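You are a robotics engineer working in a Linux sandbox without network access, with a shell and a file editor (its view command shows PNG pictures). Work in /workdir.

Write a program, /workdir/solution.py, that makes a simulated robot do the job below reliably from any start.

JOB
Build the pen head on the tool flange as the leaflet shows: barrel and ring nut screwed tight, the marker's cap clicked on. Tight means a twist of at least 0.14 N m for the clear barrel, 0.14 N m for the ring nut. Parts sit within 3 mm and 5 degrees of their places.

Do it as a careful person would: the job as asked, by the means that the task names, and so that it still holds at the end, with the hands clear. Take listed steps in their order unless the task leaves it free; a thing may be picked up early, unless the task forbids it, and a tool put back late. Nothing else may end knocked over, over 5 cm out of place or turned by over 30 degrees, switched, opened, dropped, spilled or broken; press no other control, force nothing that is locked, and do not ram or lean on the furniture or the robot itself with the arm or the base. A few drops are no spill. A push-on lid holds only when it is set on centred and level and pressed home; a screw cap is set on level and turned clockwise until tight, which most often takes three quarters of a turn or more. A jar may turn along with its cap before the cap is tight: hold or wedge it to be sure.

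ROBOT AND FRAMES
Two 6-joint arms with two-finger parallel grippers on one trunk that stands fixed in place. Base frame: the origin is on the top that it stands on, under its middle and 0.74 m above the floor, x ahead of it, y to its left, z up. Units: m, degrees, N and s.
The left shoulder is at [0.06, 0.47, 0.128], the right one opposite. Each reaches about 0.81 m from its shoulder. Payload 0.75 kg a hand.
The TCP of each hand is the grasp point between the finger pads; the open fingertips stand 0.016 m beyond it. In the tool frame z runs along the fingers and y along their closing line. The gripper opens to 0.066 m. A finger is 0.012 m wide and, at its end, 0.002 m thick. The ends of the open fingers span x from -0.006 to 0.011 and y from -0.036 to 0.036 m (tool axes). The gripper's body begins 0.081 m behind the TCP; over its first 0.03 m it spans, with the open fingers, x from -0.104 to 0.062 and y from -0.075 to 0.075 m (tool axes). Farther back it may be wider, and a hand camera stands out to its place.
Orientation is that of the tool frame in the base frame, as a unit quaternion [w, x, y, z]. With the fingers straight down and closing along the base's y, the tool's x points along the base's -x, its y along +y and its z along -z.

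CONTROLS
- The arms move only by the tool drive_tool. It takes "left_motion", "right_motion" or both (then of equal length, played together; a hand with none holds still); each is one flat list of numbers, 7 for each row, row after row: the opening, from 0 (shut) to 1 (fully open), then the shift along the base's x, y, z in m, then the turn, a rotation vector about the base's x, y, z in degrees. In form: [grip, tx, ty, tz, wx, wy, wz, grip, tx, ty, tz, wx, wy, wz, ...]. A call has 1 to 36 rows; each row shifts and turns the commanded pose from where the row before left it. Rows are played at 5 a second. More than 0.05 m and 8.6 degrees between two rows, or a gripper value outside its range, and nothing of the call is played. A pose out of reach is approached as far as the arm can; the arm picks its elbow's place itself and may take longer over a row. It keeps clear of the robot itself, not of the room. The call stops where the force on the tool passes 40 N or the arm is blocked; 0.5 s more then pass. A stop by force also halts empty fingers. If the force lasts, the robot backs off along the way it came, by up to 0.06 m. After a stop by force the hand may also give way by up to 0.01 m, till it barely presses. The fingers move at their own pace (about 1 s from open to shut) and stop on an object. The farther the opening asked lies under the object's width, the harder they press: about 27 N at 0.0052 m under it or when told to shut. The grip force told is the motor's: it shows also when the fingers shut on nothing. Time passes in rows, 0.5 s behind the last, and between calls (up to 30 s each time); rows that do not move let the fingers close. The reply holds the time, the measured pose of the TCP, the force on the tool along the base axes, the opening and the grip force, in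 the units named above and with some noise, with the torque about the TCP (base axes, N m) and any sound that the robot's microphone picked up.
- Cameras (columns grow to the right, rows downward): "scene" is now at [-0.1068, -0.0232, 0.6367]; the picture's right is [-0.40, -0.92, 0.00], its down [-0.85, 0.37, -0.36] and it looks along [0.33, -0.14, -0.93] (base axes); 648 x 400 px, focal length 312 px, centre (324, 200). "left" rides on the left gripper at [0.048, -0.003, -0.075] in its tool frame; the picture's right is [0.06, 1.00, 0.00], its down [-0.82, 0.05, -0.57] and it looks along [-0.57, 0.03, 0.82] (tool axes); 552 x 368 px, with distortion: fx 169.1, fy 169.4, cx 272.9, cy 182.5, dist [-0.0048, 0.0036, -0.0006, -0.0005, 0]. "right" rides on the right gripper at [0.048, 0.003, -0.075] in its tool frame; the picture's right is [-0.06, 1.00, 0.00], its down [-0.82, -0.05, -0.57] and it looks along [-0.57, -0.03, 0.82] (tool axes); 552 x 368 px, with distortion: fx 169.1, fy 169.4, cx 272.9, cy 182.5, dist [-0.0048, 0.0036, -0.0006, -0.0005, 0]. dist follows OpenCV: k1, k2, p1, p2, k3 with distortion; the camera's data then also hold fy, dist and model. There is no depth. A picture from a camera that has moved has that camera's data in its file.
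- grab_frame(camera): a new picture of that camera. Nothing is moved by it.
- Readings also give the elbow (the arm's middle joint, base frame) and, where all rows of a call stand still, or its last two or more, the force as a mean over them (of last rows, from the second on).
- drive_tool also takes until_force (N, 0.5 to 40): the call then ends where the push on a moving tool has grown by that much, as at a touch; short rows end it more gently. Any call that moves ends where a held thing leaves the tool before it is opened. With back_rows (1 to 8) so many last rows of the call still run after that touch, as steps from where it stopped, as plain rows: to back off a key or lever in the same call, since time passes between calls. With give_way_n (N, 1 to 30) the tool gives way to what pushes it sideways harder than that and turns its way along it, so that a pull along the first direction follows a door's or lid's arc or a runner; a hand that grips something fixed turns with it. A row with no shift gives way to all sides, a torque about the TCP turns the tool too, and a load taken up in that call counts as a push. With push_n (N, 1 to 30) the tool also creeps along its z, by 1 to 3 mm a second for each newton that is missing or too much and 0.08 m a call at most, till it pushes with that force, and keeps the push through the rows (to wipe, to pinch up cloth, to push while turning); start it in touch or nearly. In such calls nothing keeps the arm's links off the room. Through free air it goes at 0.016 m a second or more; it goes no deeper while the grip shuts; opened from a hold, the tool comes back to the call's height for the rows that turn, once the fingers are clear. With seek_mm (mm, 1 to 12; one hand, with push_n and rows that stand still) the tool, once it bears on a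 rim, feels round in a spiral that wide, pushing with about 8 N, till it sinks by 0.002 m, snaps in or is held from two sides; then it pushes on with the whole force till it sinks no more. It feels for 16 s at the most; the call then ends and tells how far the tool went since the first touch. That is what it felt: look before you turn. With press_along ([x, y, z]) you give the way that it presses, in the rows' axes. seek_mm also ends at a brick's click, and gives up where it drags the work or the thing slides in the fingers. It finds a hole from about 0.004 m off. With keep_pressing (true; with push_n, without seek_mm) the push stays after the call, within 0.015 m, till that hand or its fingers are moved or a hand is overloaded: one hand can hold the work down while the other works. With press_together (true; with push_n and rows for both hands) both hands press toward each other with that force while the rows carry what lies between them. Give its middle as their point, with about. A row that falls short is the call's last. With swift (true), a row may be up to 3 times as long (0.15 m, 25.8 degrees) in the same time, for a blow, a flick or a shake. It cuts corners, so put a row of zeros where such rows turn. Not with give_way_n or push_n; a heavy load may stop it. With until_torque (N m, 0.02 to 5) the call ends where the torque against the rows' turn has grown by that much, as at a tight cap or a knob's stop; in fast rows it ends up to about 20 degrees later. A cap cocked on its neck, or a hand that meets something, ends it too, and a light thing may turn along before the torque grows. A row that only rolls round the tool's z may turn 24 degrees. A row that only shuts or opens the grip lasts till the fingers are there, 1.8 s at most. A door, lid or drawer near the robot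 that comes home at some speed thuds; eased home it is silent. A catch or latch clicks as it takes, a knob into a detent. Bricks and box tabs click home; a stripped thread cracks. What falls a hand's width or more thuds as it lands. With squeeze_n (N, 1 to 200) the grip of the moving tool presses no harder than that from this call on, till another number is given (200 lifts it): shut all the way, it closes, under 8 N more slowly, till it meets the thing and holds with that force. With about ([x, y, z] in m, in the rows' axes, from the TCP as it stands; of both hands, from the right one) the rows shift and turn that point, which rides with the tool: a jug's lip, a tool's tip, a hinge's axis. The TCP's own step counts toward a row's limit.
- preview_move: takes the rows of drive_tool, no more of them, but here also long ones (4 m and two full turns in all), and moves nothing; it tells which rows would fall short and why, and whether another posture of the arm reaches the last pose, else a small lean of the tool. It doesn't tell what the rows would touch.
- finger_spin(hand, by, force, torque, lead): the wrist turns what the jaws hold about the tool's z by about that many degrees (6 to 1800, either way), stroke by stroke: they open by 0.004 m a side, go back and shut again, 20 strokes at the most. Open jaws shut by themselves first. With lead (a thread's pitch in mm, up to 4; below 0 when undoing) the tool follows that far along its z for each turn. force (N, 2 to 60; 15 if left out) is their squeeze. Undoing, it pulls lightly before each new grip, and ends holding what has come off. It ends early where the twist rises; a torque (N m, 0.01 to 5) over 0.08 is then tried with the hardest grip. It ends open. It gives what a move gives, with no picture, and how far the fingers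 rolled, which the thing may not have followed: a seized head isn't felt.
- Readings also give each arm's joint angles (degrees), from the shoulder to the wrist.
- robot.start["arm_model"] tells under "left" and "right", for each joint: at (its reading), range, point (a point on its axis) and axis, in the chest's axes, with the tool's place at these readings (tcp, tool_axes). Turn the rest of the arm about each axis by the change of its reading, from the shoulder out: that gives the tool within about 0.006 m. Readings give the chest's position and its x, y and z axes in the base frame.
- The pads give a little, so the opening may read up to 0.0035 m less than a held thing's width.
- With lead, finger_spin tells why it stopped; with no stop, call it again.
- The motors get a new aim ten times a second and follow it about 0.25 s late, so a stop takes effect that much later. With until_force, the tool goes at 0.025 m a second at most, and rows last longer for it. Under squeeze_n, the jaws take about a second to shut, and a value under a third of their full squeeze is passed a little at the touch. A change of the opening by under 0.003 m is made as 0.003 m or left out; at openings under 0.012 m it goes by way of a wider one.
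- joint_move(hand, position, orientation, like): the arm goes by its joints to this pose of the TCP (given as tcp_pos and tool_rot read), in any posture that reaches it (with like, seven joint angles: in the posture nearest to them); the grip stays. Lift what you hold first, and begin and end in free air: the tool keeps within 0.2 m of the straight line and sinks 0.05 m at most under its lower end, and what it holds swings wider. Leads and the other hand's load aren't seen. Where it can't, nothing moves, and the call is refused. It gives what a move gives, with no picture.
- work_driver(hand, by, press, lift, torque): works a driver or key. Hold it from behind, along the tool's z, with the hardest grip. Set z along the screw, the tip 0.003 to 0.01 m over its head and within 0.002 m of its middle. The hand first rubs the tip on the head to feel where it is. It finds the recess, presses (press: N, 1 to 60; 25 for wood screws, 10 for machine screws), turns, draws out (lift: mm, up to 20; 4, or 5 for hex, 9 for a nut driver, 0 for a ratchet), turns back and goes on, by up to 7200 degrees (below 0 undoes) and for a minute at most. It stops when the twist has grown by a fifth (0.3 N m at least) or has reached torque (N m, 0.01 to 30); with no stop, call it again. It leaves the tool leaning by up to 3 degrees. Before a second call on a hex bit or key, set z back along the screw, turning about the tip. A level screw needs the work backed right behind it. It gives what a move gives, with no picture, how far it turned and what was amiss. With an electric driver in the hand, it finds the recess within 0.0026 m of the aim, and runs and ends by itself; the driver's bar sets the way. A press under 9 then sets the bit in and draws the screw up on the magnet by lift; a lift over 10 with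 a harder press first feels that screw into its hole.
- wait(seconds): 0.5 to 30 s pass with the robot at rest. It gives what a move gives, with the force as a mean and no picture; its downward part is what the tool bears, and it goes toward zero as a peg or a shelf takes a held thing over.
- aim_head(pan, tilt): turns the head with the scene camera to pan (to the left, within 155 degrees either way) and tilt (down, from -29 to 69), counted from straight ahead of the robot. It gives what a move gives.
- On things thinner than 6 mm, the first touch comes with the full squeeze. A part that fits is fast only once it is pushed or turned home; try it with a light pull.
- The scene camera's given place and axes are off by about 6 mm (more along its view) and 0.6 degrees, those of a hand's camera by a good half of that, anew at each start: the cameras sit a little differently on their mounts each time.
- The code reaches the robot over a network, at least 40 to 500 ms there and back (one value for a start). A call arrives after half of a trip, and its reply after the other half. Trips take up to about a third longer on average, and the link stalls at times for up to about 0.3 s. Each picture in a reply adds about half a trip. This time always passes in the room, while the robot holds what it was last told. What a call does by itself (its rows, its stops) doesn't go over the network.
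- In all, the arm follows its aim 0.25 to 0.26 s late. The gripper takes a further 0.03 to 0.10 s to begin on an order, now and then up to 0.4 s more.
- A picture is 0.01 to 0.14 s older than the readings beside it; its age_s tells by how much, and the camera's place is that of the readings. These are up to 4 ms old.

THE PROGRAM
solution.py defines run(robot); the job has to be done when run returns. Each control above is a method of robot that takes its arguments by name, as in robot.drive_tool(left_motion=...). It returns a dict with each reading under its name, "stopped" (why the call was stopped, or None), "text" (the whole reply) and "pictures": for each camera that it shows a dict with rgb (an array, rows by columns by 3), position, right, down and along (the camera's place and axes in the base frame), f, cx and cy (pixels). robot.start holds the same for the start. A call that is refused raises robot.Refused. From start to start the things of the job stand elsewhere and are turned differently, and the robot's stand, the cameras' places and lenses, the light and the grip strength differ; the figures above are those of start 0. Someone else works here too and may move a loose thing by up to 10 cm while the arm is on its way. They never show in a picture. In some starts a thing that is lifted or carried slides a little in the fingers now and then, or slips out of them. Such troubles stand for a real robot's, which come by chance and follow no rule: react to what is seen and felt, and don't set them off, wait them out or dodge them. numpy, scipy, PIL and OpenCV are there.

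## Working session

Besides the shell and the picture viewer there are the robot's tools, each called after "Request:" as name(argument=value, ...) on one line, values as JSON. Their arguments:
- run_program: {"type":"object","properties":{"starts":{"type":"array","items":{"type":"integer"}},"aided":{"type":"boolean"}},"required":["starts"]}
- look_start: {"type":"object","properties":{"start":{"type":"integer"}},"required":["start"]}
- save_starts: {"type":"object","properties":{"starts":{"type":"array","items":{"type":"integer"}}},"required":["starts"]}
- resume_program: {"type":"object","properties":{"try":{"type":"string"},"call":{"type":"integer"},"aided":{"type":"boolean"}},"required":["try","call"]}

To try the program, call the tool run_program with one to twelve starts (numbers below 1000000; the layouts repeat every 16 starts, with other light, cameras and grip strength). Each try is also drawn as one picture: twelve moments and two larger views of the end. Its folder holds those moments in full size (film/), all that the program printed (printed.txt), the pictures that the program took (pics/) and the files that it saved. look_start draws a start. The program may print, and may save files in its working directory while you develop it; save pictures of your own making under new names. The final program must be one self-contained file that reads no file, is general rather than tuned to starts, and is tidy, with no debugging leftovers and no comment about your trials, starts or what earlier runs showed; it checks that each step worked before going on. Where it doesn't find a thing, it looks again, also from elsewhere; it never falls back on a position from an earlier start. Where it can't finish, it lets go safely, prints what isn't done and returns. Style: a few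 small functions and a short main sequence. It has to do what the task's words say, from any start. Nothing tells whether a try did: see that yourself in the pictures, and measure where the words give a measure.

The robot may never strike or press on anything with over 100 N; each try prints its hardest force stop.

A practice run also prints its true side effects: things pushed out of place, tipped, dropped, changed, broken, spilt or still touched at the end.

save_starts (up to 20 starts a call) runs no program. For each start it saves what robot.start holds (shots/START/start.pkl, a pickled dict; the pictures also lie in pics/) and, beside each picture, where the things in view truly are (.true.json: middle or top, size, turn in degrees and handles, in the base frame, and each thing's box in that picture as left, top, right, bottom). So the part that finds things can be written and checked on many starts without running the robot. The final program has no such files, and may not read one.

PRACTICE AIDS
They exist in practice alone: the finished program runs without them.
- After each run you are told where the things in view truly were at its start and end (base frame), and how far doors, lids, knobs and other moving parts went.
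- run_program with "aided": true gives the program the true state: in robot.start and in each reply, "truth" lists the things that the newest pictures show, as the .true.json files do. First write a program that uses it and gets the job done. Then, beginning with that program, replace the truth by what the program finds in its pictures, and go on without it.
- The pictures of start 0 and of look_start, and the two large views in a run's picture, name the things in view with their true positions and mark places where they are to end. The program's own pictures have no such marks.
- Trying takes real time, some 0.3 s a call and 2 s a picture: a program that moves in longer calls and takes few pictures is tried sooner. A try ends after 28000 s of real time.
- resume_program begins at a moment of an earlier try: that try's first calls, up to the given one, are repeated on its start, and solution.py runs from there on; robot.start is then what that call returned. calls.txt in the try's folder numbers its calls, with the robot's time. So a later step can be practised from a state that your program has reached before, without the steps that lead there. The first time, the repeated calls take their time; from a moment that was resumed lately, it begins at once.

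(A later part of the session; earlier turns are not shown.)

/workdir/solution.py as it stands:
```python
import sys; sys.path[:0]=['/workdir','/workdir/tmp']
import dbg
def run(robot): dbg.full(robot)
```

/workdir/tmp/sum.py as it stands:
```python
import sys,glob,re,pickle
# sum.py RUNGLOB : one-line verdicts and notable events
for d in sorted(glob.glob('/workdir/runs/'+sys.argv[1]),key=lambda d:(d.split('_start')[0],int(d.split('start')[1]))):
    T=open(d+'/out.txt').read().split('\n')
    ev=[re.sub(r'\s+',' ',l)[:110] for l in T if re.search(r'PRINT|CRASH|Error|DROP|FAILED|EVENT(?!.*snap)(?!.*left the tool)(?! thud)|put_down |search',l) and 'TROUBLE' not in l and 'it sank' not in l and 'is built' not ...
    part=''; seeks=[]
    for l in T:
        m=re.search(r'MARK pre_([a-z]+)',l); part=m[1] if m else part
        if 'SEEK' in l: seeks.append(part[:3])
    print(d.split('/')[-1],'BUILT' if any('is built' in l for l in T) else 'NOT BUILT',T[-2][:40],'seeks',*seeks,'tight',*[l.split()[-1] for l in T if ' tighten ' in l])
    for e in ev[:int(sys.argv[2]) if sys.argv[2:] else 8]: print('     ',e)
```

Request:
run_program(starts=[421,416,500,501,502,503], aided=true)

```text
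start 421: the program ran to its end; ended at 1102 s after 755 calls; force stops 0; side effects: none; picture: runs/047_start421/film.png
truly, at the start (base frame, m): long spring middle [0.192, 0.109, 0.012], turned -17.0 degrees; brass plunger middle [0.039, 0.226, 0.012], turned 16.0 degrees; purple ink marker middle [0.147, -0.2, 0.068], turned -90.0 degrees; guide bush middle [0.198, -0.008, 0.008], turned -20.0 degrees; clear barrel middle [0.168, -0.094, 0.017], turned 17.0 degrees; ring nut middle [0.035, -0.188, 0.01], turned -69.0 degrees; purple marker cap middle [0.148, -0.26, 0.057], turned -90.0 degrees; leaflet middle [0.336, -0.04, 0.133], turned -91.0 degrees
truly, at the end (base frame, m): long spring middle [0.118, -0.03, 0.044], turned 26.0 degrees; brass plunger middle [0.117, -0.03, 0.068], turned 84.0 degrees; purple ink marker middle [0.117, -0.03, 0.126], turned -129.0 degrees; clear barrel middle [0.117, -0.03, 0.072], turned -82.0 degrees; ring nut middle [0.117, -0.03, 0.125], turned 66.0 degrees; purple marker cap middle [0.118, -0.03, 0.179], turned -90.0 degrees; leaflet middle [0.336, -0.04, 0.133], turned -91.0 degrees; light switch rocker middle [0.435, -0.63, 0.403], turned to 7.0 degrees (shut -7.0, open 7.0)
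truly, parts that move: light switch rocker turns from -7 (shut) to 7 (open) degrees: 7 at the start, 7 to 7 on the way, 7 at the end
The pen head is built.

start 416: the program ran to its end; ended at 1044 s after 702 calls; force stops 0; side effects: none; picture: runs/047_start416/film.png
truly, at the start (base frame, m): long spring middle [0.098, 0.143, 0.012], turned 157.0 degrees; brass plunger middle [-0.004, 0.174, 0.012], turned -79.0 degrees; purple ink marker middle [0.147, -0.2, 0.068], turned -90.0 degrees; guide bush middle [0.03, -0.221, 0.008], turned 104.0 degrees; clear barrel middle [0.185, -0.08, 0.017], turned -49.0 degrees; ring nut middle [0.013, -0.129, 0.01], turned 75.0 degrees; purple marker cap middle [0.148, -0.26, 0.057], turned -90.0 degrees; leaflet middle [0.342, -0.027, 0.133], turned -91.0 degrees
truly, at the end (base frame, m): long spring middle [0.117, -0.03, 0.044], turned -140.0 degrees; brass plunger middle [0.117, -0.03, 0.068], turned -11.0 degrees; purple ink marker middle [0.117, -0.03, 0.126], turned -130.0 degrees; clear barrel middle [0.117, -0.03, 0.072], turned -33.0 degrees; ring nut middle [0.117, -0.03, 0.125], turned 35.0 degrees; purple marker cap middle [0.118, -0.03, 0.179], turned -90.0 degrees; leaflet middle [0.342, -0.027, 0.133], turned -91.0 degrees; light switch rocker middle [0.435, -0.63, 0.403], turned to 7.0 degrees (shut -7.0, open 7.0)
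truly, parts that move: light switch rocker turns from -7 (shut) to 7 (open) degrees: 7 at the start, 7 to 7 on the way, 7 at the end
The pen head is built.

start 500: the program ran to its end; ended at 960 s after 692 calls; force stops 0; side effects: none; picture: runs/047_start500/film.png
truly, at the start (base frame, m): long spring middle [0.086, -0.136, 0.012], turned 104.0 degrees; brass plunger middle [0.139, 0.176, 0.012], turned 139.0 degrees; purple ink marker middle [0.147, -0.2, 0.068], turned -90.0 degrees; guide bush middle [0.061, -0.274, 0.008], turned -143.0 degrees; clear barrel middle [0.046, 0.136, 0.017], turned -32.0 degrees; ring nut middle [0.064, -0.19, 0.01], turned 105.0 degrees; purple marker cap middle [0.148, -0.26, 0.057], turned -90.0 degrees
truly, at the end (base frame, m): long spring middle [0.117, -0.03, 0.044], turned 43.0 degrees; brass plunger middle [0.118, -0.03, 0.068], turned -170.0 degrees; purple ink marker middle [0.117, -0.03, 0.126], turned -129.0 degrees; clear barrel middle [0.117, -0.03, 0.072], turned 92.0 degrees; ring nut middle [0.117, -0.03, 0.125], turned 26.0 degrees; purple marker cap middle [0.119, -0.03, 0.179], turned -90.0 degrees; leaflet middle [0.293, 0.011, 0.133], turned -85.0 degrees; light switch rocker middle [0.435, -0.63, 0.403], turned to 7.0 degrees (shut -7.0, open 7.0)
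truly, parts that move: light switch rocker turns from -7 (shut) to 7 (open) degrees: 7 at the start, 7 to 7 on the way, 7 at the end
The pen head is built.

start 501: the program ran to its end; ended at 1300 s after 713 calls; force stops 0; side effects: none; picture: runs/047_start501/film.png
truly, at the start (base frame, m): long spring middle [0.192, 0.109, 0.012], turned -17.0 degrees; brass plunger middle [0.039, 0.226, 0.012], turned 15.0 degrees; purple ink marker middle [0.147, -0.2, 0.068], turned -90.0 degrees; guide bush middle [0.198, -0.008, 0.008], turned -20.0 degrees; clear barrel middle [0.168, -0.094, 0.017], turned 17.0 degrees; ring nut middle [0.035, -0.188, 0.01], turned -69.0 degrees; purple marker cap middle [0.148, -0.26, 0.057], turned -90.0 degrees; leaflet middle [0.336, -0.04, 0.133], turned -91.0 degrees
truly, at the end (base frame, m): long spring middle [0.116, -0.03, 0.044], turned -6.0 degrees; brass plunger middle [0.118, -0.03, 0.068], turned 84.0 degrees; purple ink marker middle [0.118, -0.03, 0.126], turned -131.0 degrees; clear barrel middle [0.117, -0.03, 0.072], turned -83.0 degrees; ring nut middle [0.117, -0.03, 0.125], turned -137.0 degrees; purple marker cap middle [0.119, -0.03, 0.179], turned -90.0 degrees; leaflet middle [0.336, -0.04, 0.133], turned -91.0 degrees; light switch rocker middle [0.435, -0.63, 0.403], turned to 7.0 degrees (shut -7.0, open 7.0)
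truly, parts that move: light switch rocker turns from -7 (shut) to 7 (open) degrees: 7 at the start, 7 to 7 on the way, 7 at the end
The pen head is built.

start 502: the program ran to its end; ended at 1166 s after 729 calls; force stops 0; side effects: none; picture: runs/047_start502/film.png
truly, at the start (base frame, m): long spring middle [0.054, 0.278, 0.012], turned 118.0 degrees; brass plunger middle [-0.056, 0.161, 0.012], turned 116.0 degrees; purple ink marker middle [0.147, -0.15, 0.068], turned -90.0 degrees; guide bush middle [0.013, -0.188, 0.008], turned -97.0 degrees; clear barrel middle [0.105, 0.093, 0.017], turned -8.0 degrees; ring nut middle [-0.014, -0.103, 0.01], turned -130.0 degrees; purple marker cap middle [0.148, -0.21, 0.057], turned -90.0 degrees; leaflet middle [0.313, -0.103, 0.133], turned -91.0 degrees
truly, at the end (base frame, m): long spring middle [0.117, 0.019, 0.044], turned 156.0 degrees; brass plunger middle [0.118, 0.02, 0.068], turned 162.0 degrees; purple ink marker middle [0.117, 0.02, 0.126], turned -133.0 degrees; clear barrel middle [0.117, 0.02, 0.072], turned -78.0 degrees; ring nut middle [0.117, 0.02, 0.125], turned -5.0 degrees; purple marker cap middle [0.118, 0.02, 0.179], turned -89.0 degrees; leaflet middle [0.313, -0.103, 0.133], turned -91.0 degrees; light switch rocker middle [0.435, -0.58, 0.403], turned to 7.0 degrees (shut -7.0, open 7.0)
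truly, parts that move: light switch rocker turns from -7 (shut) to 7 (open) degrees: 7 at the start, 7 to 7 on the way, 7 at the end
The pen head is built.

start 503: the program ran to its end; ended at 1226 s after 693 calls; force stops 0; side effects: none; picture: runs/047_start503/film.png
truly, at the start (base frame, m): long spring middle [0.19, -0.111, 0.012], turned 101.0 degrees; brass plunger middle [-0.045, -0.203, 0.012], turned -53.0 degrees; purple ink marker middle [0.147, -0.2, 0.068], turned -90.0 degrees; guide bush middle [0.164, 0.051, 0.008], turned 138.0 degrees; clear barrel middle [0.036, 0.162, 0.017], turned -52.0 degrees; ring nut middle [0.003, -0.125, 0.01], turned 60.0 degrees; purple marker cap middle [0.148, -0.26, 0.057], turned -90.0 degrees; leaflet middle [0.323, -0.016, 0.133], turned -90.0 degrees
truly, at the end (base frame, m): long spring middle [0.116, -0.03, 0.044], turned 30.0 degrees; brass plunger middle [0.117, -0.03, 0.068], turned -135.0 degrees; purple ink marker middle [0.117, -0.03, 0.126], turned -129.0 degrees; clear barrel middle [0.117, -0.03, 0.072], turned 98.0 degrees; ring nut middle [0.117, -0.03, 0.125], turned 30.0 degrees; purple marker cap middle [0.118, -0.03, 0.179], turned -90.0 degrees; leaflet middle [0.323, -0.016, 0.133], turned -90.0 degrees; light switch rocker middle [0.435, -0.63, 0.403], turned to 7.0 degrees (shut -7.0, open 7.0)
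truly, parts that move: light switch rocker turns from -7 (shut) to 7 (open) degrees: 7 at the start, 7 to 7 on the way, 7 at the end
The pen head is built.
```

```bash
cd /workdir && cp pen.py solution.py && python tmp/sum.py '047*' && for r in 421 416 500 501 502 503; do echo == $r; awk '/MARK pre_plunger/{f=1} /MARK pre_barrel/{f=0} f' runs/047_start$r/out.txt | grep -E 'fit|SEEK|inspect|pass_gate' | tail -9 | cut -c1-150; done
```

```text
047_start416 BUILT [702] END real 538s cpu 91s seeks spr tight 0.48 0.45
047_start421 BUILT [755] END real 576s cpu 103s seeks tight 0.41 0.27
047_start500 BUILT [692] END real 509s cpu 88s seeks mar tight 0.36 0.38
047_start501 BUILT [713] END real 616s cpu 103s seeks tight 0.40 0.29
047_start502 BUILT [729] END real 575s cpu 101s seeks bar tight 0.31 0.26
      [475] PRINT Setback: the nut is no longer where it was seen.
047_start503 BUILT [693] END real 571s cpu 96s seeks mar tight 0.50 0.38
== 421
[117]   fit6 plunger s0.61 [-6.   2.2 72.1] ax[-5.8  1.6] T[-5.1  1.7 71. ] t1 flange s0.82
[117] pass_gate  left  
[128]   fit7 plunger s0.60 [-0.1 -0.1 60.9] ax[0.2 0.1] T[ 0.7 -1.  60. ] t5 flange s0.84
[128]   fit8 plunger s0.63 [-0.   0.3 60.9] ax[-0.4 -2. ] T[ 0.8 -0.6 60. ] t5 flange s0.84
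[135]   fit9 plunger s0.61 [ 0.1 -0.3 57. ] ax[ 0.1 -0.1] T[ 0.7  0.  57. ] t5 flange s0.83
[135]   fit10 plunger s0.61 [ 0.1  0.1 57.1] ax[-0.1 -1.4] T[ 0.7  0.3 57. ] t5 flange s0.83
[141] inspect  left plunger
[145]   fit11 plunger s0.69 [-1.   0.6 55.8] ax[-0. -0.] T[-0.3  0.  56. ] t0 flange s0.85
[145]   fit12 plunger s0.61 [ 0.2  0.3 55.9] ax[-2.2  0.4] T[ 0.2 -0.1 56. ] t0 flange s0.84
== 416
[109]   fit6 plunger s0.62 [ 2.3 -3.1 75.9] ax[-5.2  2.9] T[ 2.8 -3.6 76. ] t1 flange s0.88
[109] pass_gate  left  
[121]   fit7 plunger s0.62 [ 0.7  0.2 61.4] ax[ 0.1 -0.4] T[ 1.7  0.1 61. ] t6 flange s0.88
[121]   fit8 plunger s0.63 [ 0.7 -0.2 61.5] ax[-0.1  1. ] T[ 1.7 -0.2 61. ] t6 flange s0.88
[132]   fit9 plunger s0.64 [ 0.1  0.2 57.1] ax[-0.2 -0. ] T[ 0.7  0.  57. ] t5 flange s0.88
[132]   fit10 plunger s0.63 [ 0.1  0.2 57.3] ax[-0.6 -0.3] T[ 0.8  0.1 57. ] t5 flange s0.88
[136] inspect  left plunger
[140]   fit11 plunger s0.63 [-0.2  0.4 55.9] ax[-0. -0.] T[-0.3  0.  56. ] t0 flange s0.89
[140]   fit12 plunger s0.64 [ 0.7  0.3 56.2] ax[-4.   0.4] T[ 0.5 -0.1 56. ] t0 flange s0.89
== 500
[123]   fit7 plunger s0.63 [-0.   0.5 59.6] ax[-0.3 -0.3] T[-0.2  0.1 60. ] t1 flange s0.88
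[123]   fit8 plunger s0.63 [ 0.1  0.3 59.9] ax[-1.8  1.1] T[ 0.1 -0.2 60. ] t1 flange s0.89
[139]   fit9 plunger s0.63 [ 0.4  1.5 56.1] ax[-0.2 -0.4] T[ 0.7  1.1 56. ] t2 flange s0.89
[139]   fit10 plunger s0.70 [ 0.5  1.5 56.2] ax[-2.   0.3] T[ 1.1  0.9 56. ] t2 flange s0.89
[142]   fit11 plunger s0.64 [ 0.6  0.3 56.1] ax[-0.1 -0.1] T[ 0.7  0.  56. ] t2 flange s0.89
[142]   fit12 plunger s0.64 [ 0.6  0.2 56.2] ax[-0.3  0.2] T[ 0.8 -0.  56. ] t2 flange s0.88
[146] inspect  left plunger
[150]   fit13 plunger s0.65 [ 0.2  0.8 55.8] ax[-0. -0.] T[ 0.7  0.  56. ] t0 flange s0.89
[150]   fit14 plunger s0.67 [ 0.7  0.8 56. ] ax[-2.3  0.4] T[ 1.2 -0.1 56. ] t0 flange s0.89
== 501
[113]   fit6 plunger s0.69 [-0.7 -1.1 69.7] ax[-4.5  1.7] T[-0.4 -2.4 70. ] t2 flange s0.84
[113] pass_gate  left  
[120]   fit7 plunger s0.60 [-0.4 -0.3 60.7] ax[0.2 0.2] T[-0.4 -1.1 61. ] t0 flange s0.85
[120]   fit8 plunger s0.67 [-0.1 -0.7 61.1] ax[-2.4  1.5] T[ 0.2 -1.3 61. ] t0 flange s0.85
[129]   fit9 plunger s0.62 [-0.  -0.1 55.8] ax[ 0.1 -0.2] T[-0.3 -1.  56. ] t1 flange s0.84
[129]   fit10 plunger s0.68 [ 0.2 -0.3 56.1] ax[-2.2  0.8] T[ 0.2 -1.2 56. ] t1 flange s0.84
[133] inspect  left plunger
[137]   fit11 plunger s0.70 [-0.3 -0.5 55.8] ax[-0. -0.] T[-0.3 -1.  56. ] t0 flange s0.85
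[137]   fit12 plunger s0.74 [ 0.2 -0.5 56. ] ax[-2.5  0.4] T[ 0.2 -1.1 56. ] t0 flange s0.85
== 502
[115]   fit6 plunger s0.59 [ 0.9 -2.1 72.9] ax[ 1.1 -0.2] T[ 1.5 -3.  73. ] t4 flange s0.85
[115] pass_gate  left  
[126]   fit7 plunger s0.64 [ 0.5 -0.1 61. ] ax[-0.  -0.2] T[ 1.7 -0.9 61. ] t5 flange s0.85
[126]   fit8 plunger s0.65 [ 0.4 -0.1 61. ] ax[ 0.1 -0.3] T[ 1.7 -0.9 61. ] t5 flange s0.85
[134]   fit9 plunger s0.64 [ 0.5  0.1 56.6] ax[-0.   0.3] T[ 0.7 -1.1 56. ] t4 flange s0.85
[134]   fit10 plunger s0.61 [ 0.3 -0.  56.7] ax[0.4 0.5] T[ 0.6 -1.1 56. ] t4 flange s0.85
[138] inspect  left plunger
[142]   fit11 plunger s0.63 [ 0.1  0.6 55.9] ax[-0. -0.] T[ 0.7  0.  56. ] t0 flange s0.85
[142]   fit12 plunger s0.66 [ 0.8  0.5 56.1] ax[-2.6  0.3] T[ 1.3 -0.1 56. ] t0 flange s0.85
== 503
[120]   fit6 plunger s0.73 [ 1.4  2.  75.5] ax[-3.2 -1.1] T[ 2.4  2.2 75. ] t0 flange s0.93
[120] pass_gate  right  
[128]   fit7 plunger s0.69 [-0.3  0.2 59.6] ax[0.3 0.2] T[-0.4 -0.  60. ] t1 flange s0.93
[128]   fit8 plunger s0.75 [-0.1  0.3 60.1] ax[-2.8 -0.5] T[ 0.3  0.1 60. ] t1 flange s0.92
[137]   fit9 plunger s0.67 [ 0.1 -0.8 55.8] ax[0.1 0.6] T[-0.3 -1.1 56. ] t1 flange s0.92
[137]   fit10 plunger s0.69 [ 0.3 -0.7 56.4] ax[-3.  -0.1] T[ 0.3 -1.  56. ] t1 flange s0.93
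[141] inspect  right plunger
[145]   fit11 plunger s0.68 [-0.4 -1.  56. ] ax[-0. -0.] T[-0.3 -1.  56. ] t0 flange s0.94
[145]   fit12 plunger s0.69 [ 0.2 -1.5 56. ] ax[-2.4  0.8] T[ 0.2 -1.2 56. ] t0 flange s0.94
```

```bash
cd /workdir && cmp pen.py solution.py && cp -r src old/src_ctx8 && cp pen.py old/solution_048.py && grep -nE "open\(|truth|import |print\(" solution.py
```

```text
6:import collections
7:import heapq
8:import itertools
10:import cv2
11:import numpy as np
12:from scipy.optimize import least_squares
13:from scipy.spatial import ConvexHull
14:from scipy.spatial.transform import Rotation
1572:            print(f'Setback: {trouble}.')
1593:        print(f'Stopped: {trouble}.')
1595:    print('Not fitted: ' + ', '.join(names) if names else 'The pen head is built.')
```

Request:
run_program(starts=[600,601,602,603,604,605,606,607,608,609,610,611])

```text
start 600: the program ran to its end; ended at 1046 s after 695 calls; force stops 0; side effects: none; picture: runs/048_start600/film.png
truly, at the start (base frame, m): long spring middle [0.077, -0.105, 0.012], turned 62.0 degrees; brass plunger middle [-0.033, 0.165, 0.012], turned 55.0 degrees; purple ink marker middle [0.147, -0.15, 0.068], turned -90.0 degrees; guide bush middle [0.189, -0.186, 0.008], turned -14.0 degrees; clear barrel middle [0.19, 0.008, 0.017], turned -97.0 degrees; ring nut middle [0.185, 0.135, 0.01], turned 21.0 degrees; purple marker cap middle [0.148, -0.21, 0.057], turned -90.0 degrees
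truly, at the end (base frame, m): long spring middle [0.116, 0.02, 0.044], turned -7.0 degrees; brass plunger middle [0.117, 0.021, 0.068], turned 138.0 degrees; purple ink marker middle [0.117, 0.02, 0.126], turned -117.0 degrees; clear barrel middle [0.117, 0.02, 0.072], turned 76.0 degrees; ring nut middle [0.117, 0.02, 0.125], turned 61.0 degrees; purple marker cap middle [0.119, 0.02, 0.179], turned -89.0 degrees; leaflet middle [0.344, 0.049, 0.133], turned -92.0 degrees; light switch rocker middle [0.435, -0.58, 0.403], turned to 7.0 degrees (shut -7.0, open 7.0)
truly, parts that move: light switch rocker turns from -7 (shut) to 7 (open) degrees: 7 at the start, 7 to 7 on the way, 7 at the end
The pen head is built.

start 601: the program ran to its end; ended at 1550 s after 1103 calls; force stops 0; side effects: none; picture: runs/048_start601/film.png
truly, at the start (base frame, m): long spring middle [0.135, 0.184, 0.012], turned -130.0 degrees; brass plunger middle [0.088, 0.107, 0.012], turned 111.0 degrees; purple ink marker middle [0.147, -0.2, 0.068], turned -90.0 degrees; guide bush middle [0.158, 0.081, 0.008], turned 36.0 degrees; clear barrel middle [0.088, -0.15, 0.017], turned -65.0 degrees; ring nut middle [0.108, -0.358, 0.01], turned 6.0 degrees; purple marker cap middle [0.148, -0.26, 0.057], turned -90.0 degrees
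truly, at the end (base frame, m): long spring middle [0.117, -0.029, 0.044], turned -102.0 degrees; brass plunger middle [0.117, -0.03, 0.068], turned 164.0 degrees; purple ink marker middle [0.117, -0.03, 0.126], turned -135.0 degrees; clear barrel middle [0.117, -0.03, 0.072], turned 7.0 degrees; ring nut middle [0.117, -0.03, 0.125], turned -39.0 degrees; purple marker cap middle [0.118, -0.03, 0.179], turned -90.0 degrees; light switch rocker middle [0.435, -0.63, 0.403], turned to 7.0 degrees (shut -7.0, open 7.0); leaflet middle [0.348, -0.01, 0.133], turned -89.0 degrees
truly, parts that move: light switch rocker turns from -7 (shut) to 7 (open) degrees: 7 at the start, 7 to 7 on the way, 7 at the end
Setback: no room to take the nut.
The pen head is built.

start 602: the program ran to its end; ended at 965 s after 736 calls; force stops 0; side effects: none; picture: runs/048_start602/film.png
truly, at the start (base frame, m): long spring middle [0.033, 0.201, 0.012], turned -143.0 degrees; brass plunger middle [0.081, -0.203, 0.012], turned 161.0 degrees; purple ink marker middle [0.147, -0.2, 0.068], turned -90.0 degrees; guide bush middle [0.205, 0.042, 0.008], turned -88.0 degrees; clear barrel middle [0.105, 0.096, 0.017], turned -65.0 degrees; ring nut middle [0.205, -0.326, 0.01], turned -41.0 degrees; purple marker cap middle [0.148, -0.26, 0.057], turned -90.0 degrees; leaflet middle [0.345, -0.027, 0.133], turned -91.0 degrees
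truly, at the end (base frame, m): long spring middle [0.117, -0.03, 0.044], turned -62.0 degrees; brass plunger middle [0.117, -0.03, 0.068], turned 46.0 degrees; purple ink marker middle [0.117, -0.03, 0.126], turned -132.0 degrees; clear barrel middle [0.117, -0.03, 0.072], turned 88.0 degrees; ring nut middle [0.117, -0.03, 0.125], turned -51.0 degrees; purple marker cap middle [0.118, -0.03, 0.179], turned -90.0 degrees; leaflet middle [0.345, -0.027, 0.133], turned -91.0 degrees; light switch rocker middle [0.435, -0.63, 0.403], turned to 7.0 degrees (shut -7.0, open 7.0)
truly, parts that move: light switch rocker turns from -7 (shut) to 7 (open) degrees: 7 at the start, 7 to 7 on the way, 7 at the end
The pen head is built.

start 603: the program ran to its end; ended at 1964 s after 1121 calls; force stops 0; side effects: none; picture: runs/048_start603/film.png
truly, at the start (base frame, m): long spring middle [0.023, 0.102, 0.012], turned 55.0 degrees; brass plunger middle [0.048, 0.261, 0.012], turned -1.0 degrees; purple ink marker middle [0.147, -0.2, 0.068], turned -90.0 degrees; guide bush middle [-0.028, -0.084, 0.008], turned -31.0 degrees; clear barrel middle [0.111, 0.109, 0.017], turned 160.0 degrees; ring nut middle [0.053, -0.167, 0.01], turned 40.0 degrees; purple marker cap middle [0.148, -0.26, 0.057], turned -90.0 degrees; leaflet middle [0.339, -0.085, 0.133], turned -91.0 degrees
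truly, at the end (base frame, m): long spring middle [0.116, -0.03, 0.044], turned 10.0 degrees; brass plunger middle [0.117, -0.03, 0.068], turned 53.0 degrees; purple ink marker middle [0.118, -0.03, 0.126], turned -131.0 degrees; guide bush middle [-0.028, -0.051, 0.008], turned -22.0 degrees; clear barrel middle [0.117, -0.03, 0.072], turned 62.0 degrees; ring nut middle [0.053, -0.167, 0.01], turned 40.0 degrees; purple marker cap middle [0.148, -0.26, 0.057], turned -90.0 degrees; leaflet middle [0.339, -0.085, 0.133], turned -91.0 degrees
truly, parts that move: light switch rocker turns from -7 (shut) to 7 (open) degrees: 7 at the start, 7 to 7 on the way, 7 at the end
Setback: the fingers missed the bush.
Setback: the bush is not where it was seen.
Setback: no room to take the bush.
Setback: the bush is not where it was seen.
Setback: no room to take the bush.
Setback: the bush is not where it was seen.
Setback: the bush is not where it was seen.
Setback: the bush is not where it was seen.
Setback: the bush is not where it was seen.
Setback: the bush is no longer where it was seen.
Setback: no room to take the bush.
Setback: the bush is no longer where it was seen.
Setback: the bush is not where it was seen.
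Setback: the bush is not where it was seen.
Setback: the bush is not where it was seen.
Setback: the bush is not where it was seen.
Setback: the bush is not where it was seen.
Setback: the bush is not where it was seen.
Setback: the bush is not where it was seen.
Setback: the bush is not where it was seen.
Setback: the bush is not where it was seen.
Setback: the bush is not where it was seen.
Setback: the bush is not where it was seen.
Setback: the bush is not where it was seen.
Setback: the bush is not where it was seen.
Setback: the bush is not where it was seen.
Setback: the bush is not where it was seen.
Setback: the bush is not where it was seen.
Setback: the bush is not where it was seen.
Setback: the bush is not where it was seen.
Not fitted: bush, nut, cap

start 604: the program ran to its end; ended at 990 s after 692 calls; force stops 0; side effects: none; picture: runs/048_start604/film.png
truly, at the start (base frame, m): long spring middle [0.103, 0.12, 0.012], turned 70.0 degrees; brass plunger middle [-0.037, 0.196, 0.012], turned -159.0 degrees; purple ink marker middle [0.147, -0.2, 0.068], turned -90.0 degrees; guide bush middle [0.066, -0.181, 0.008], turned -101.0 degrees; clear barrel middle [0.074, 0.207, 0.017], turned 46.0 degrees; ring nut middle [0.022, -0.096, 0.01], turned 87.0 degrees; purple marker cap middle [0.148, -0.26, 0.057], turned -90.0 degrees; leaflet middle [0.339, -0.045, 0.133], turned -91.0 degrees
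truly, at the end (base frame, m): long spring middle [0.117, -0.029, 0.044], turned 116.0 degrees; brass plunger middle [0.117, -0.029, 0.068], turned -77.0 degrees; purple ink marker middle [0.117, -0.03, 0.126], turned -131.0 degrees; clear barrel middle [0.117, -0.03, 0.072], turned 10.0 degrees; ring nut middle [0.117, -0.03, 0.125], turned 47.0 degrees; purple marker cap middle [0.118, -0.03, 0.179], turned -90.0 degrees; leaflet middle [0.339, -0.045, 0.133], turned -91.0 degrees; light switch rocker middle [0.435, -0.63, 0.403], turned to 7.0 degrees (shut -7.0, open 7.0)
truly, parts that move: light switch rocker turns from -7 (shut) to 7 (open) degrees: 7 at the start, 7 to 7 on the way, 7 at the end
The pen head is built.

start 605: the program ran to its end; ended at 1291 s after 759 calls; force stops 0; side effects: none; picture: runs/048_start605/film.png
truly, at the start (base frame, m): long spring middle [0.011, 0.16, 0.012], turned -117.0 degrees; brass plunger middle [0.014, 0.115, 0.012], turned -52.0 degrees; purple ink marker middle [0.147, -0.2, 0.068], turned -90.0 degrees; guide bush middle [0.264, -0.279, 0.008], turned 2.0 degrees; clear barrel middle [0.095, -0.117, 0.017], turned 156.0 degrees; ring nut middle [0.155, 0.076, 0.01], turned -43.0 degrees; purple marker cap middle [0.148, -0.26, 0.057], turned -90.0 degrees; leaflet middle [0.322, -0.003, 0.133], turned -91.0 degrees
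truly, at the end (base frame, m): long spring middle [0.117, -0.031, 0.044], turned -57.0 degrees; brass plunger middle [0.117, -0.031, 0.068], turned -20.0 degrees; purple ink marker middle [0.117, -0.03, 0.126], turned -152.0 degrees; clear barrel middle [0.117, -0.03, 0.072], turned -91.0 degrees; ring nut middle [0.117, -0.03, 0.125], turned 178.0 degrees; purple marker cap middle [0.118, -0.03, 0.179], turned -90.0 degrees; leaflet middle [0.322, -0.003, 0.133], turned -91.0 degrees; light switch rocker middle [0.435, -0.63, 0.403], turned to 7.0 degrees (shut -7.0, open 7.0)
truly, parts that move: light switch rocker turns from -7 (shut) to 7 (open) degrees: 7 at the start, 7 to 7 on the way, 7 at the end
Setback: the bush is no longer where it was seen.
The pen head is built.

start 606: the program ran to its end; ended at 2599 s after 1903 calls; force stops 0; side effects: none; picture: runs/048_start606/film.png
truly, at the start (base frame, m): long spring middle [0.105, -0.066, 0.012], turned 74.0 degrees; brass plunger middle [0.002, 0.33, 0.012], turned -180.0 degrees; purple ink marker middle [0.147, -0.15, 0.068], turned -90.0 degrees; guide bush middle [-0.023, -0.243, 0.008], turned -23.0 degrees; clear barrel middle [0.095, 0.154, 0.017], turned 130.0 degrees; ring nut middle [0.278, -0.219, 0.01], turned 47.0 degrees; purple marker cap middle [0.148, -0.21, 0.057], turned -90.0 degrees
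truly, at the end (base frame, m): long spring middle [0.117, 0.019, 0.044], turned -35.0 degrees; brass plunger middle [0.117, 0.02, 0.068], turned -129.0 degrees; purple ink marker middle [0.117, 0.02, 0.126], turned -150.0 degrees; clear barrel middle [0.117, 0.02, 0.072], turned -16.0 degrees; ring nut middle [0.117, 0.02, 0.125], turned -32.0 degrees; purple marker cap middle [0.117, 0.02, 0.179], turned 80.0 degrees; leaflet middle [0.29, 0.067, 0.133], turned -90.0 degrees; light switch rocker middle [0.435, -0.58, 0.403], turned to 7.0 degrees (shut -7.0, open 7.0)
truly, parts that move: light switch rocker turns from -7 (shut) to 7 (open) degrees: 7 at the start, 7 to 7 on the way, 7 at the end
Setback: the barrel is no longer where it was seen.
Setback: the marker is not in its stand.
Setback: the cap is not in its stand.
Setback: the cap is no longer where it was seen.
Setback: the fingers missed the cap.
Setback: the cap does not get upright.
Setback: the cap does not get upright.
Setback: the fingers missed the cap.
The pen head is built.

start 607: the program ran to its end; ended at 1057 s after 727 calls; force stops 0; side effects: none; picture: runs/048_start607/film.png
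truly, at the start (base frame, m): long spring middle [0.196, -0.14, 0.012], turned -148.0 degrees; brass plunger middle [0.042, 0.092, 0.012], turned 154.0 degrees; purple ink marker middle [0.147, -0.2, 0.068], turned -90.0 degrees; guide bush middle [0.103, -0.133, 0.008], turned -115.0 degrees; clear barrel middle [0.156, 0.187, 0.017], turned -65.0 degrees; ring nut middle [-0.002, -0.105, 0.01], turned 118.0 degrees; purple marker cap middle [0.148, -0.26, 0.057], turned -90.0 degrees; leaflet middle [0.348, -0.051, 0.133], turned -89.0 degrees
truly, at the end (base frame, m): long spring middle [0.117, -0.03, 0.044], turned 107.0 degrees; brass plunger middle [0.117, -0.029, 0.068], turned 148.0 degrees; purple ink marker middle [0.117, -0.03, 0.126], turned -118.0 degrees; clear barrel middle [0.117, -0.03, 0.072], turned -92.0 degrees; ring nut middle [0.117, -0.03, 0.125], turned 46.0 degrees; purple marker cap middle [0.119, -0.03, 0.179], turned -89.0 degrees; leaflet middle [0.348, -0.051, 0.133], turned -89.0 degrees; light switch rocker middle [0.435, -0.63, 0.403], turned to 7.0 degrees (shut -7.0, open 7.0)
truly, parts that move: light switch rocker turns from -7 (shut) to 7 (open) degrees: 7 at the start, 7 to 7 on the way, 7 at the end
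Setback: the nut is no longer where it was seen.
The pen head is built.

start 608: the program ran to its end; ended at 996 s after 675 calls; force stops 0; side effects: none; picture: runs/048_start608/film.png
truly, at the start (base frame, m): long spring middle [0.098, 0.143, 0.012], turned 157.0 degrees; brass plunger middle [-0.004, 0.174, 0.012], turned -79.0 degrees; purple ink marker middle [0.147, -0.2, 0.068], turned -90.0 degrees; guide bush middle [0.03, -0.221, 0.008], turned 104.0 degrees; clear barrel middle [0.185, -0.08, 0.017], turned -49.0 degrees; ring nut middle [0.013, -0.129, 0.01], turned 75.0 degrees; purple marker cap middle [0.148, -0.26, 0.057], turned -90.0 degrees; leaflet middle [0.342, -0.027, 0.133], turned -91.0 degrees
truly, at the end (base frame, m): long spring middle [0.117, -0.031, 0.044], turned -152.0 degrees; brass plunger middle [0.117, -0.03, 0.068], turned -13.0 degrees; purple ink marker middle [0.117, -0.03, 0.126], turned -131.0 degrees; clear barrel middle [0.117, -0.03, 0.072], turned -31.0 degrees; ring nut middle [0.117, -0.03, 0.125], turned 38.0 degrees; purple marker cap middle [0.118, -0.03, 0.179], turned -91.0 degrees; leaflet middle [0.342, -0.027, 0.133], turned -91.0 degrees; light switch rocker middle [0.435, -0.63, 0.403], turned to 7.0 degrees (shut -7.0, open 7.0)
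truly, parts that move: light switch rocker turns from -7 (shut) to 7 (open) degrees: 7 at the start, 7 to 7 on the way, 7 at the end
The pen head is built.

start 609: the program ran to its end; ended at 1248 s after 737 calls; force stops 0; side effects: none; picture: runs/048_start609/film.png
truly, at the start (base frame, m): long spring middle [0.079, -0.071, 0.012], turned -80.0 degrees; brass plunger middle [0.139, 0.134, 0.012], turned 120.0 degrees; purple ink marker middle [0.147, -0.15, 0.068], turned -90.0 degrees; guide bush middle [0.005, -0.121, 0.008], turned 152.0 degrees; clear barrel middle [0.18, -0.063, 0.017], turned 93.0 degrees; ring nut middle [0.181, -0.323, 0.01], turned 21.0 degrees; purple marker cap middle [0.148, -0.21, 0.057], turned -90.0 degrees
truly, at the end (base frame, m): long spring middle [0.117, 0.02, 0.044], turned -149.0 degrees; brass plunger middle [0.118, 0.02, 0.068], turned 162.0 degrees; purple ink marker middle [0.118, 0.02, 0.126], turned -131.0 degrees; clear barrel middle [0.117, 0.02, 0.072], turned -92.0 degrees; ring nut middle [0.117, 0.02, 0.125], turned 2.0 degrees; purple marker cap middle [0.119, 0.02, 0.179], turned -89.0 degrees; leaflet middle [0.345, 0.057, 0.133], turned -91.0 degrees; light switch rocker middle [0.435, -0.58, 0.403], turned to 7.0 degrees (shut -7.0, open 7.0)
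truly, parts that move: light switch rocker turns from -7 (shut) to 7 (open) degrees: 7 at the start, 7 to 7 on the way, 7 at the end
Setback: the bush is no longer where it was seen.
The pen head is built.

start 610: the program ran to its end; ended at 1020 s after 688 calls; force stops 0; side effects: none; picture: runs/048_start610/film.png
truly, at the start (base frame, m): long spring middle [0.076, 0.318, 0.012], turned 145.0 degrees; brass plunger middle [0.147, 0.22, 0.012], turned -133.0 degrees; purple ink marker middle [0.147, -0.2, 0.068], turned -90.0 degrees; guide bush middle [0.068, -0.232, 0.008], turned -48.0 degrees; clear barrel middle [0.073, 0.184, 0.017], turned 60.0 degrees; ring nut middle [-0.007, -0.216, 0.01], turned -52.0 degrees; purple marker cap middle [0.148, -0.26, 0.057], turned -90.0 degrees; leaflet middle [0.31, -0.043, 0.133], turned -95.0 degrees
truly, at the end (base frame, m): long spring middle [0.117, -0.03, 0.044], turned -139.0 degrees; brass plunger middle [0.117, -0.029, 0.068], turned -124.0 degrees; purple ink marker middle [0.117, -0.03, 0.126], turned -131.0 degrees; clear barrel middle [0.117, -0.03, 0.072], turned -11.0 degrees; ring nut middle [0.117, -0.03, 0.125], turned 75.0 degrees; purple marker cap middle [0.118, -0.03, 0.179], turned -90.0 degrees; leaflet middle [0.31, -0.043, 0.133], turned -95.0 degrees; light switch rocker middle [0.435, -0.63, 0.403], turned to 7.0 degrees (shut -7.0, open 7.0)
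truly, parts that move: light switch rocker turns from -7 (shut) to 7 (open) degrees: 7 at the start, 7 to 7 on the way, 7 at the end
The pen head is built.

start 611: the program ran to its end; ended at 1013 s after 693 calls; force stops 0; side effects: none; picture: runs/048_start611/film.png
truly, at the start (base frame, m): long spring middle [0.165, 0.144, 0.012], turned -50.0 degrees; brass plunger middle [0.074, 0.177, 0.012], turned -16.0 degrees; purple ink marker middle [0.147, -0.2, 0.068], turned -90.0 degrees; guide bush middle [0.16, -0.13, 0.008], turned -134.0 degrees; clear barrel middle [0.057, -0.162, 0.017], turned -147.0 degrees; ring nut middle [-0.033, -0.19, 0.01], turned 11.0 degrees; purple marker cap middle [0.148, -0.26, 0.057], turned -90.0 degrees; leaflet middle [0.338, -0.03, 0.133], turned -90.0 degrees
truly, at the end (base frame, m): long spring middle [0.117, -0.029, 0.044], turned -10.0 degrees; brass plunger middle [0.117, -0.03, 0.068], turned 47.0 degrees; purple ink marker middle [0.117, -0.03, 0.126], turned -119.0 degrees; clear barrel middle [0.117, -0.03, 0.072], turned -13.0 degrees; ring nut middle [0.117, -0.03, 0.125], turned -69.0 degrees; purple marker cap middle [0.118, -0.03, 0.179], turned -91.0 degrees; leaflet middle [0.338, -0.03, 0.133], turned -90.0 degrees; light switch rocker middle [0.435, -0.63, 0.403], turned to 7.0 degrees (shut -7.0, open 7.0)
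truly, parts that move: light switch rocker turns from -7 (shut) to 7 (open) degrees: 7 at the start, 7 to 7 on the way, 7 at the end
The pen head is built.
```

View /workdir/runs/048_start603/film.png

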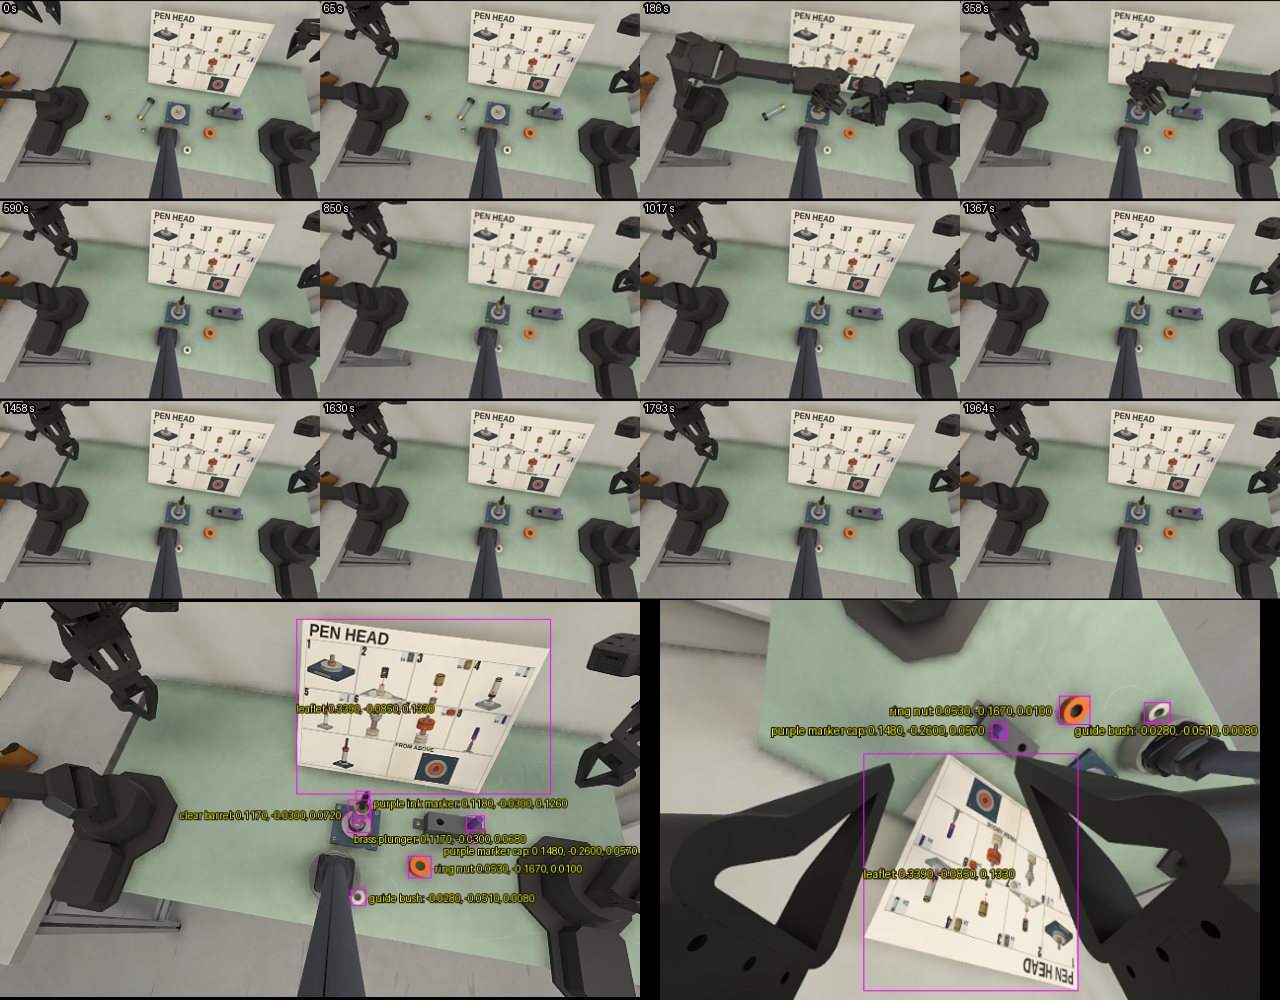

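```bash
cd /workdir && ls runs/048_start603 && ls runs/048_start603/pics | grep png | wc -l && ls runs/048_start603/pics | grep png | tr '\n' ' ' | cut -c1-3000; echo; sed -n 1,5p runs/048_start603/calls.txt | cut -c1-300; cat tmp/pics.py; cat tmp/lp.py
```

```text
calls.txt
film
film.png
pics
printed.txt
solution.py
190
000_left.png 000_right.png 000_scene.png 008_scene.png 011_left.png 013_left.png 016_left.png 018_left.png 021_left.png 023_left.png 029_right.png 031_right.png 034_right.png 037_right.png 039_right.png 042_right.png 046_scene.png 051_left.png 057_left.png 099_scene.png 1000_right.png 1006_right.png 1011_scene.png 1014_left.png 1017_left.png 1020_left.png 1025_right.png 1030_right.png 1035_scene.png 1038_left.png 1041_left.png 1046_left.png 1049_left.png 104_left.png 1054_scene.png 1064_right.png 1067_right.png 1072_scene.png 1075_left.png 1078_left.png 1081_left.png 1086_right.png 1089_right.png 1094_scene.png 1097_left.png 1100_left.png 1103_left.png 1108_right.png 1111_right.png 1118_scene.png 111_left.png 1121_left.png 1124_left.png 1127_left.png 1133_right.png 1138_right.png 1143_scene.png 1146_left.png 1149_left.png 1152_left.png 1160_right.png 1166_right.png 133_left.png 134_right.png 137_left.png 138_right.png 154_left.png 155_right.png 162_left.png 163_right.png 171_scene.png 175_left.png 181_left.png 202_right.png 203_left.png 206_right.png 207_left.png 227_left.png 228_right.png 234_left.png 235_right.png 248_left.png 249_right.png 327_left.png 328_right.png 333_scene.png 337_right.png 342_right.png 366_left.png 367_right.png 371_left.png 372_right.png 375_left.png 376_right.png 394_left.png 395_right.png 418_left.png 419_right.png 424_scene.png 428_right.png 436_right.png 452_scene.png 456_right.png 459_right.png 464_scene.png 467_right.png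 473_right.png 485_right.png 523_scene.png 527_right.png 530_right.png 535_scene.png 538_right.png 544_right.png 581_scene.png 585_right.png 591_right.png 596_scene.png 604_right.png 661_right.png 669_scene.png 672_right.png 677_right.png 682_scene.png 685_right.png 688_right.png 693_scene.png 696_left.png 701_left.png 704_left.png 710_left.png 716_scene.png 719_right.png 725_right.png 749_scene.png 752_left.png 757_left.png 760_left.png 766_left.png 772_scene.png 775_left.png 781_left.png 784_left.png 789_scene.png 792_left.png 799_left.png 830_left.png 835_scene.png 838_left.png 841_left.png 844_left.png 849_right.png 852_right.png 857_scene.png 860_left.png 865_left.png 868_left.png 873_scene.png 876_right.png 881_right.png 886_scene.png 889_left.png 894_right.png 897_right.png 902_scene.png 906_left.png 909_left.png 914_scene.png 917_left.png 920_left.png 923_left.png 928_right.png 931_right.png 936_scene.png 939_left.png 942_left.png 945_left.png 950_right.png 953_right.png 958_scene.png 961_left.png 964_left.png 967_left.png 972_right.png 975_right.png 982_scene.png 985_left.png 988_left.png 991_left.png 994_left.png 

1 1.5 s drive_tool
2 3.0 s drive_tool
3 3.3 s preview_move
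4 5.7 s drive_tool
5 5.9 s preview_move
import sys; sys.path.insert(0,'/workdir')
from dbg import *
# pics.py RUN call... : pictures taken at these calls
L=pickle.load(open(last(sys.argv[1])+'/log.pkl','rb'))
ims=[]
for p in L['pics']:
    if str(p['call']) in sys.argv[2:]:
        im=np.ascontiguousarray(p['pic']['rgb'][:,:,::-1]); im=cv2.copyMakeBorder(im,0,400-im.shape[0],0,648-im.shape[1],0); cv2.putText(im,f"{p['call']} {p['cam']}",(3,14),0,0.5,(0,255,255),1); ims.append(im)
mont(ims,'/workdir/tmp/m.png',min(len(ims),int(os.environ.get('C',2))))
import sys; sys.path[:0]=['/workdir']
from dbg import *
L=pickle.load(open(last(sys.argv[1])+'/log.pkl','rb'))
lo,hi=int(sys.argv[2]),int(sys.argv[3]); name=sys.argv[4]; half=int(sys.argv[5]) if len(sys.argv)>5 else 50
ims=[]
for p in L['pics']:
    if lo<=p['call']<=hi:
        v=view_of(p); t=truth_of(p['truth'],name)
        if not t: continue
        c=v.project(np.array(t['centre']))
        ims.append(draw(v,[],box=(*c,half),size=380,text=f"{p['call']} {p['cam']}"))
n=min(len(ims),4); ims+= [ims[0]*0]*(-len(ims)%n)
cv2.imwrite('tmp/m.png',np.vstack([np.hstack(ims[i:i+n]) for i in range(0,len(ims),n)]))
```

```bash
cd /workdir && sed -n 420,600p runs/048_start603/calls.txt | awk '{printf "%s:%s:%s ", $1,$2,substr($4,1,5)}'; python - <<'E'
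import cv2,numpy as np
names='424_scene 428_right 436_right 452_scene 456_right 459_right 464_scene 467_right 473_right'.split()
ims=[]
for n in names:
    im=cv2.imread(f'runs/048_start603/pics/{n}.png'); im=cv2.copyMakeBorder(im,0,400-im.shape[0],0,648-im.shape[1],0); cv2.putText(im,n,(3,14),0,0.5,(0,255,255),1); ims.append(im)
cv2.imwrite('tmp/m.png',np.vstack([np.hstack(ims[i:i+3]) for i in range(0,9,3)]))
E
```

```text
420:682.0:previ 421:686.3:drive 422:686.5:grab_ 423:691.9:previ 424:693.4:drive 425:696.2:drive 426:699.7:drive 427:701.3:drive 428:701.5:grab_ 429:704.0:previ 430:707.8:drive 431:724.7:drive 432:725.2:previ 433:725.8:previ 434:726.2:previ 435:726.7:previ 436:727.1:previ 437:735.1:drive 438:736.8:drive 439:737.1:grab_ 440:742.3:previ 441:742.6:previ 442:743.1:previ 443:743.4:previ 444:743.7:previ 445:744.2:previ 446:744.5:previ 447:744.8:previ 448:745.4:previ 449:745.7:previ 450:746.0:previ 451:746.6:previ 452:747.4:previ 453:747.9:previ 454:748.6:previ 455:749.5:previ 456:750.0:previ 457:750.8:previ 458:751.8:previ 459:752.3:previ 460:753.0:previ 461:753.9:previ 462:754.4:previ 463:755.2:previ 464:755.8:previ 465:756.3:previ 466:756.8:previ 467:757.8:previ 468:758.2:previ 469:759.1:previ 470:760.4:drive 471:762.1:drive 472:762.6:previ 473:770.5:drive 474:771.7:drive 475:772.8:drive 476:773.1:grab_ 477:778.9:drive 478:779.2:previ 479:782.0:drive 480:782.2:grab_ 481:782.8:previ 482:786.7:drive 483:787.0:grab_ 484:787.5:previ 485:792.2:drive 486:799.8:drive 487:801.0:drive 488:801.2:grab_ 489:806.5:previ 490:810.8:drive 491:811.0:grab_ 492:816.5:previ 493:818.0:drive 494:820.7:drive 495:824.3:drive 496:825.8:drive 497:826.0:grab_ 498:828.5:previ 499:832.2:drive 500:849.6:drive 501:850.0:previ 502:850.4:previ 503:850.8:previ 504:851.2:previ 505:851.6:previ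 506:852.0:previ 507:852.3:previ 508:852.7:previ 509:853.1:previ 510:853.5:previ 511:853.9:previ 512:854.3:previ 513:854.6:previ 514:855.0:previ 515:855.4:previ 516:855.8:previ 517:856.3:previ 518:856.8:previ 519:857.1:previ 520:857.5:previ 521:857.9:previ 522:858.4:previ 523:858.8:previ 524:859.3:previ 525:859.7:previ 526:860.2:previ 527:860.6:previ 528:861.1:previ 529:861.5:previ 530:862.0:previ 531:863.2:drive 532:864.5:drive 533:864.8:grab_ 534:870.8:drive 535:873.4:previ 536:877.5:drive 537:877.8:grab_ 538:881.0:previ 539:882.5:drive 540:886.5:drive 541:889.6:drive 542:891.2:drive 543:891.4:grab_ 544:891.9:previ 545:895.6:drive 546:903.3:drive 547:904.5:drive 548:904.7:grab_ 549:909.5:previ 550:909.9:previ 551:910.3:previ 552:911.0:previ 553:919.0:drive 554:920.1:drive 555:921.9:drive 556:922.1:grab_ 557:922.9:previ 558:923.3:previ 559:923.9:previ 560:924.6:previ 561:925.1:previ 562:925.6:previ 563:926.0:previ 564:926.4:previ 565:927.0:previ 566:927.3:previ 567:927.6:previ 568:928.1:previ 569:928.5:previ 570:928.9:previ 571:929.4:previ 572:929.7:previ 573:930.1:previ 574:930.5:previ 575:931.0:previ 576:931.5:previ 577:932.0:previ 578:932.4:previ 579:932.7:previ 580:933.2:previ 581:933.6:previ 582:933.9:previ 583:934.5:previ 584:934.8:previ 585:935.2:previ 586:935.8:previ 587:936.1:previ 588:936.5:previ 589:937.1:previ 590:937.5:previ 591:938.1:previ 592:938.6:previ 593:939.0:previ 594:939.5:previ 595:940.0:previ 596:940.4:previ 597:940.8:previ 598:941.3:previ 599:941.6:previ 600:941.9:previ 
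```

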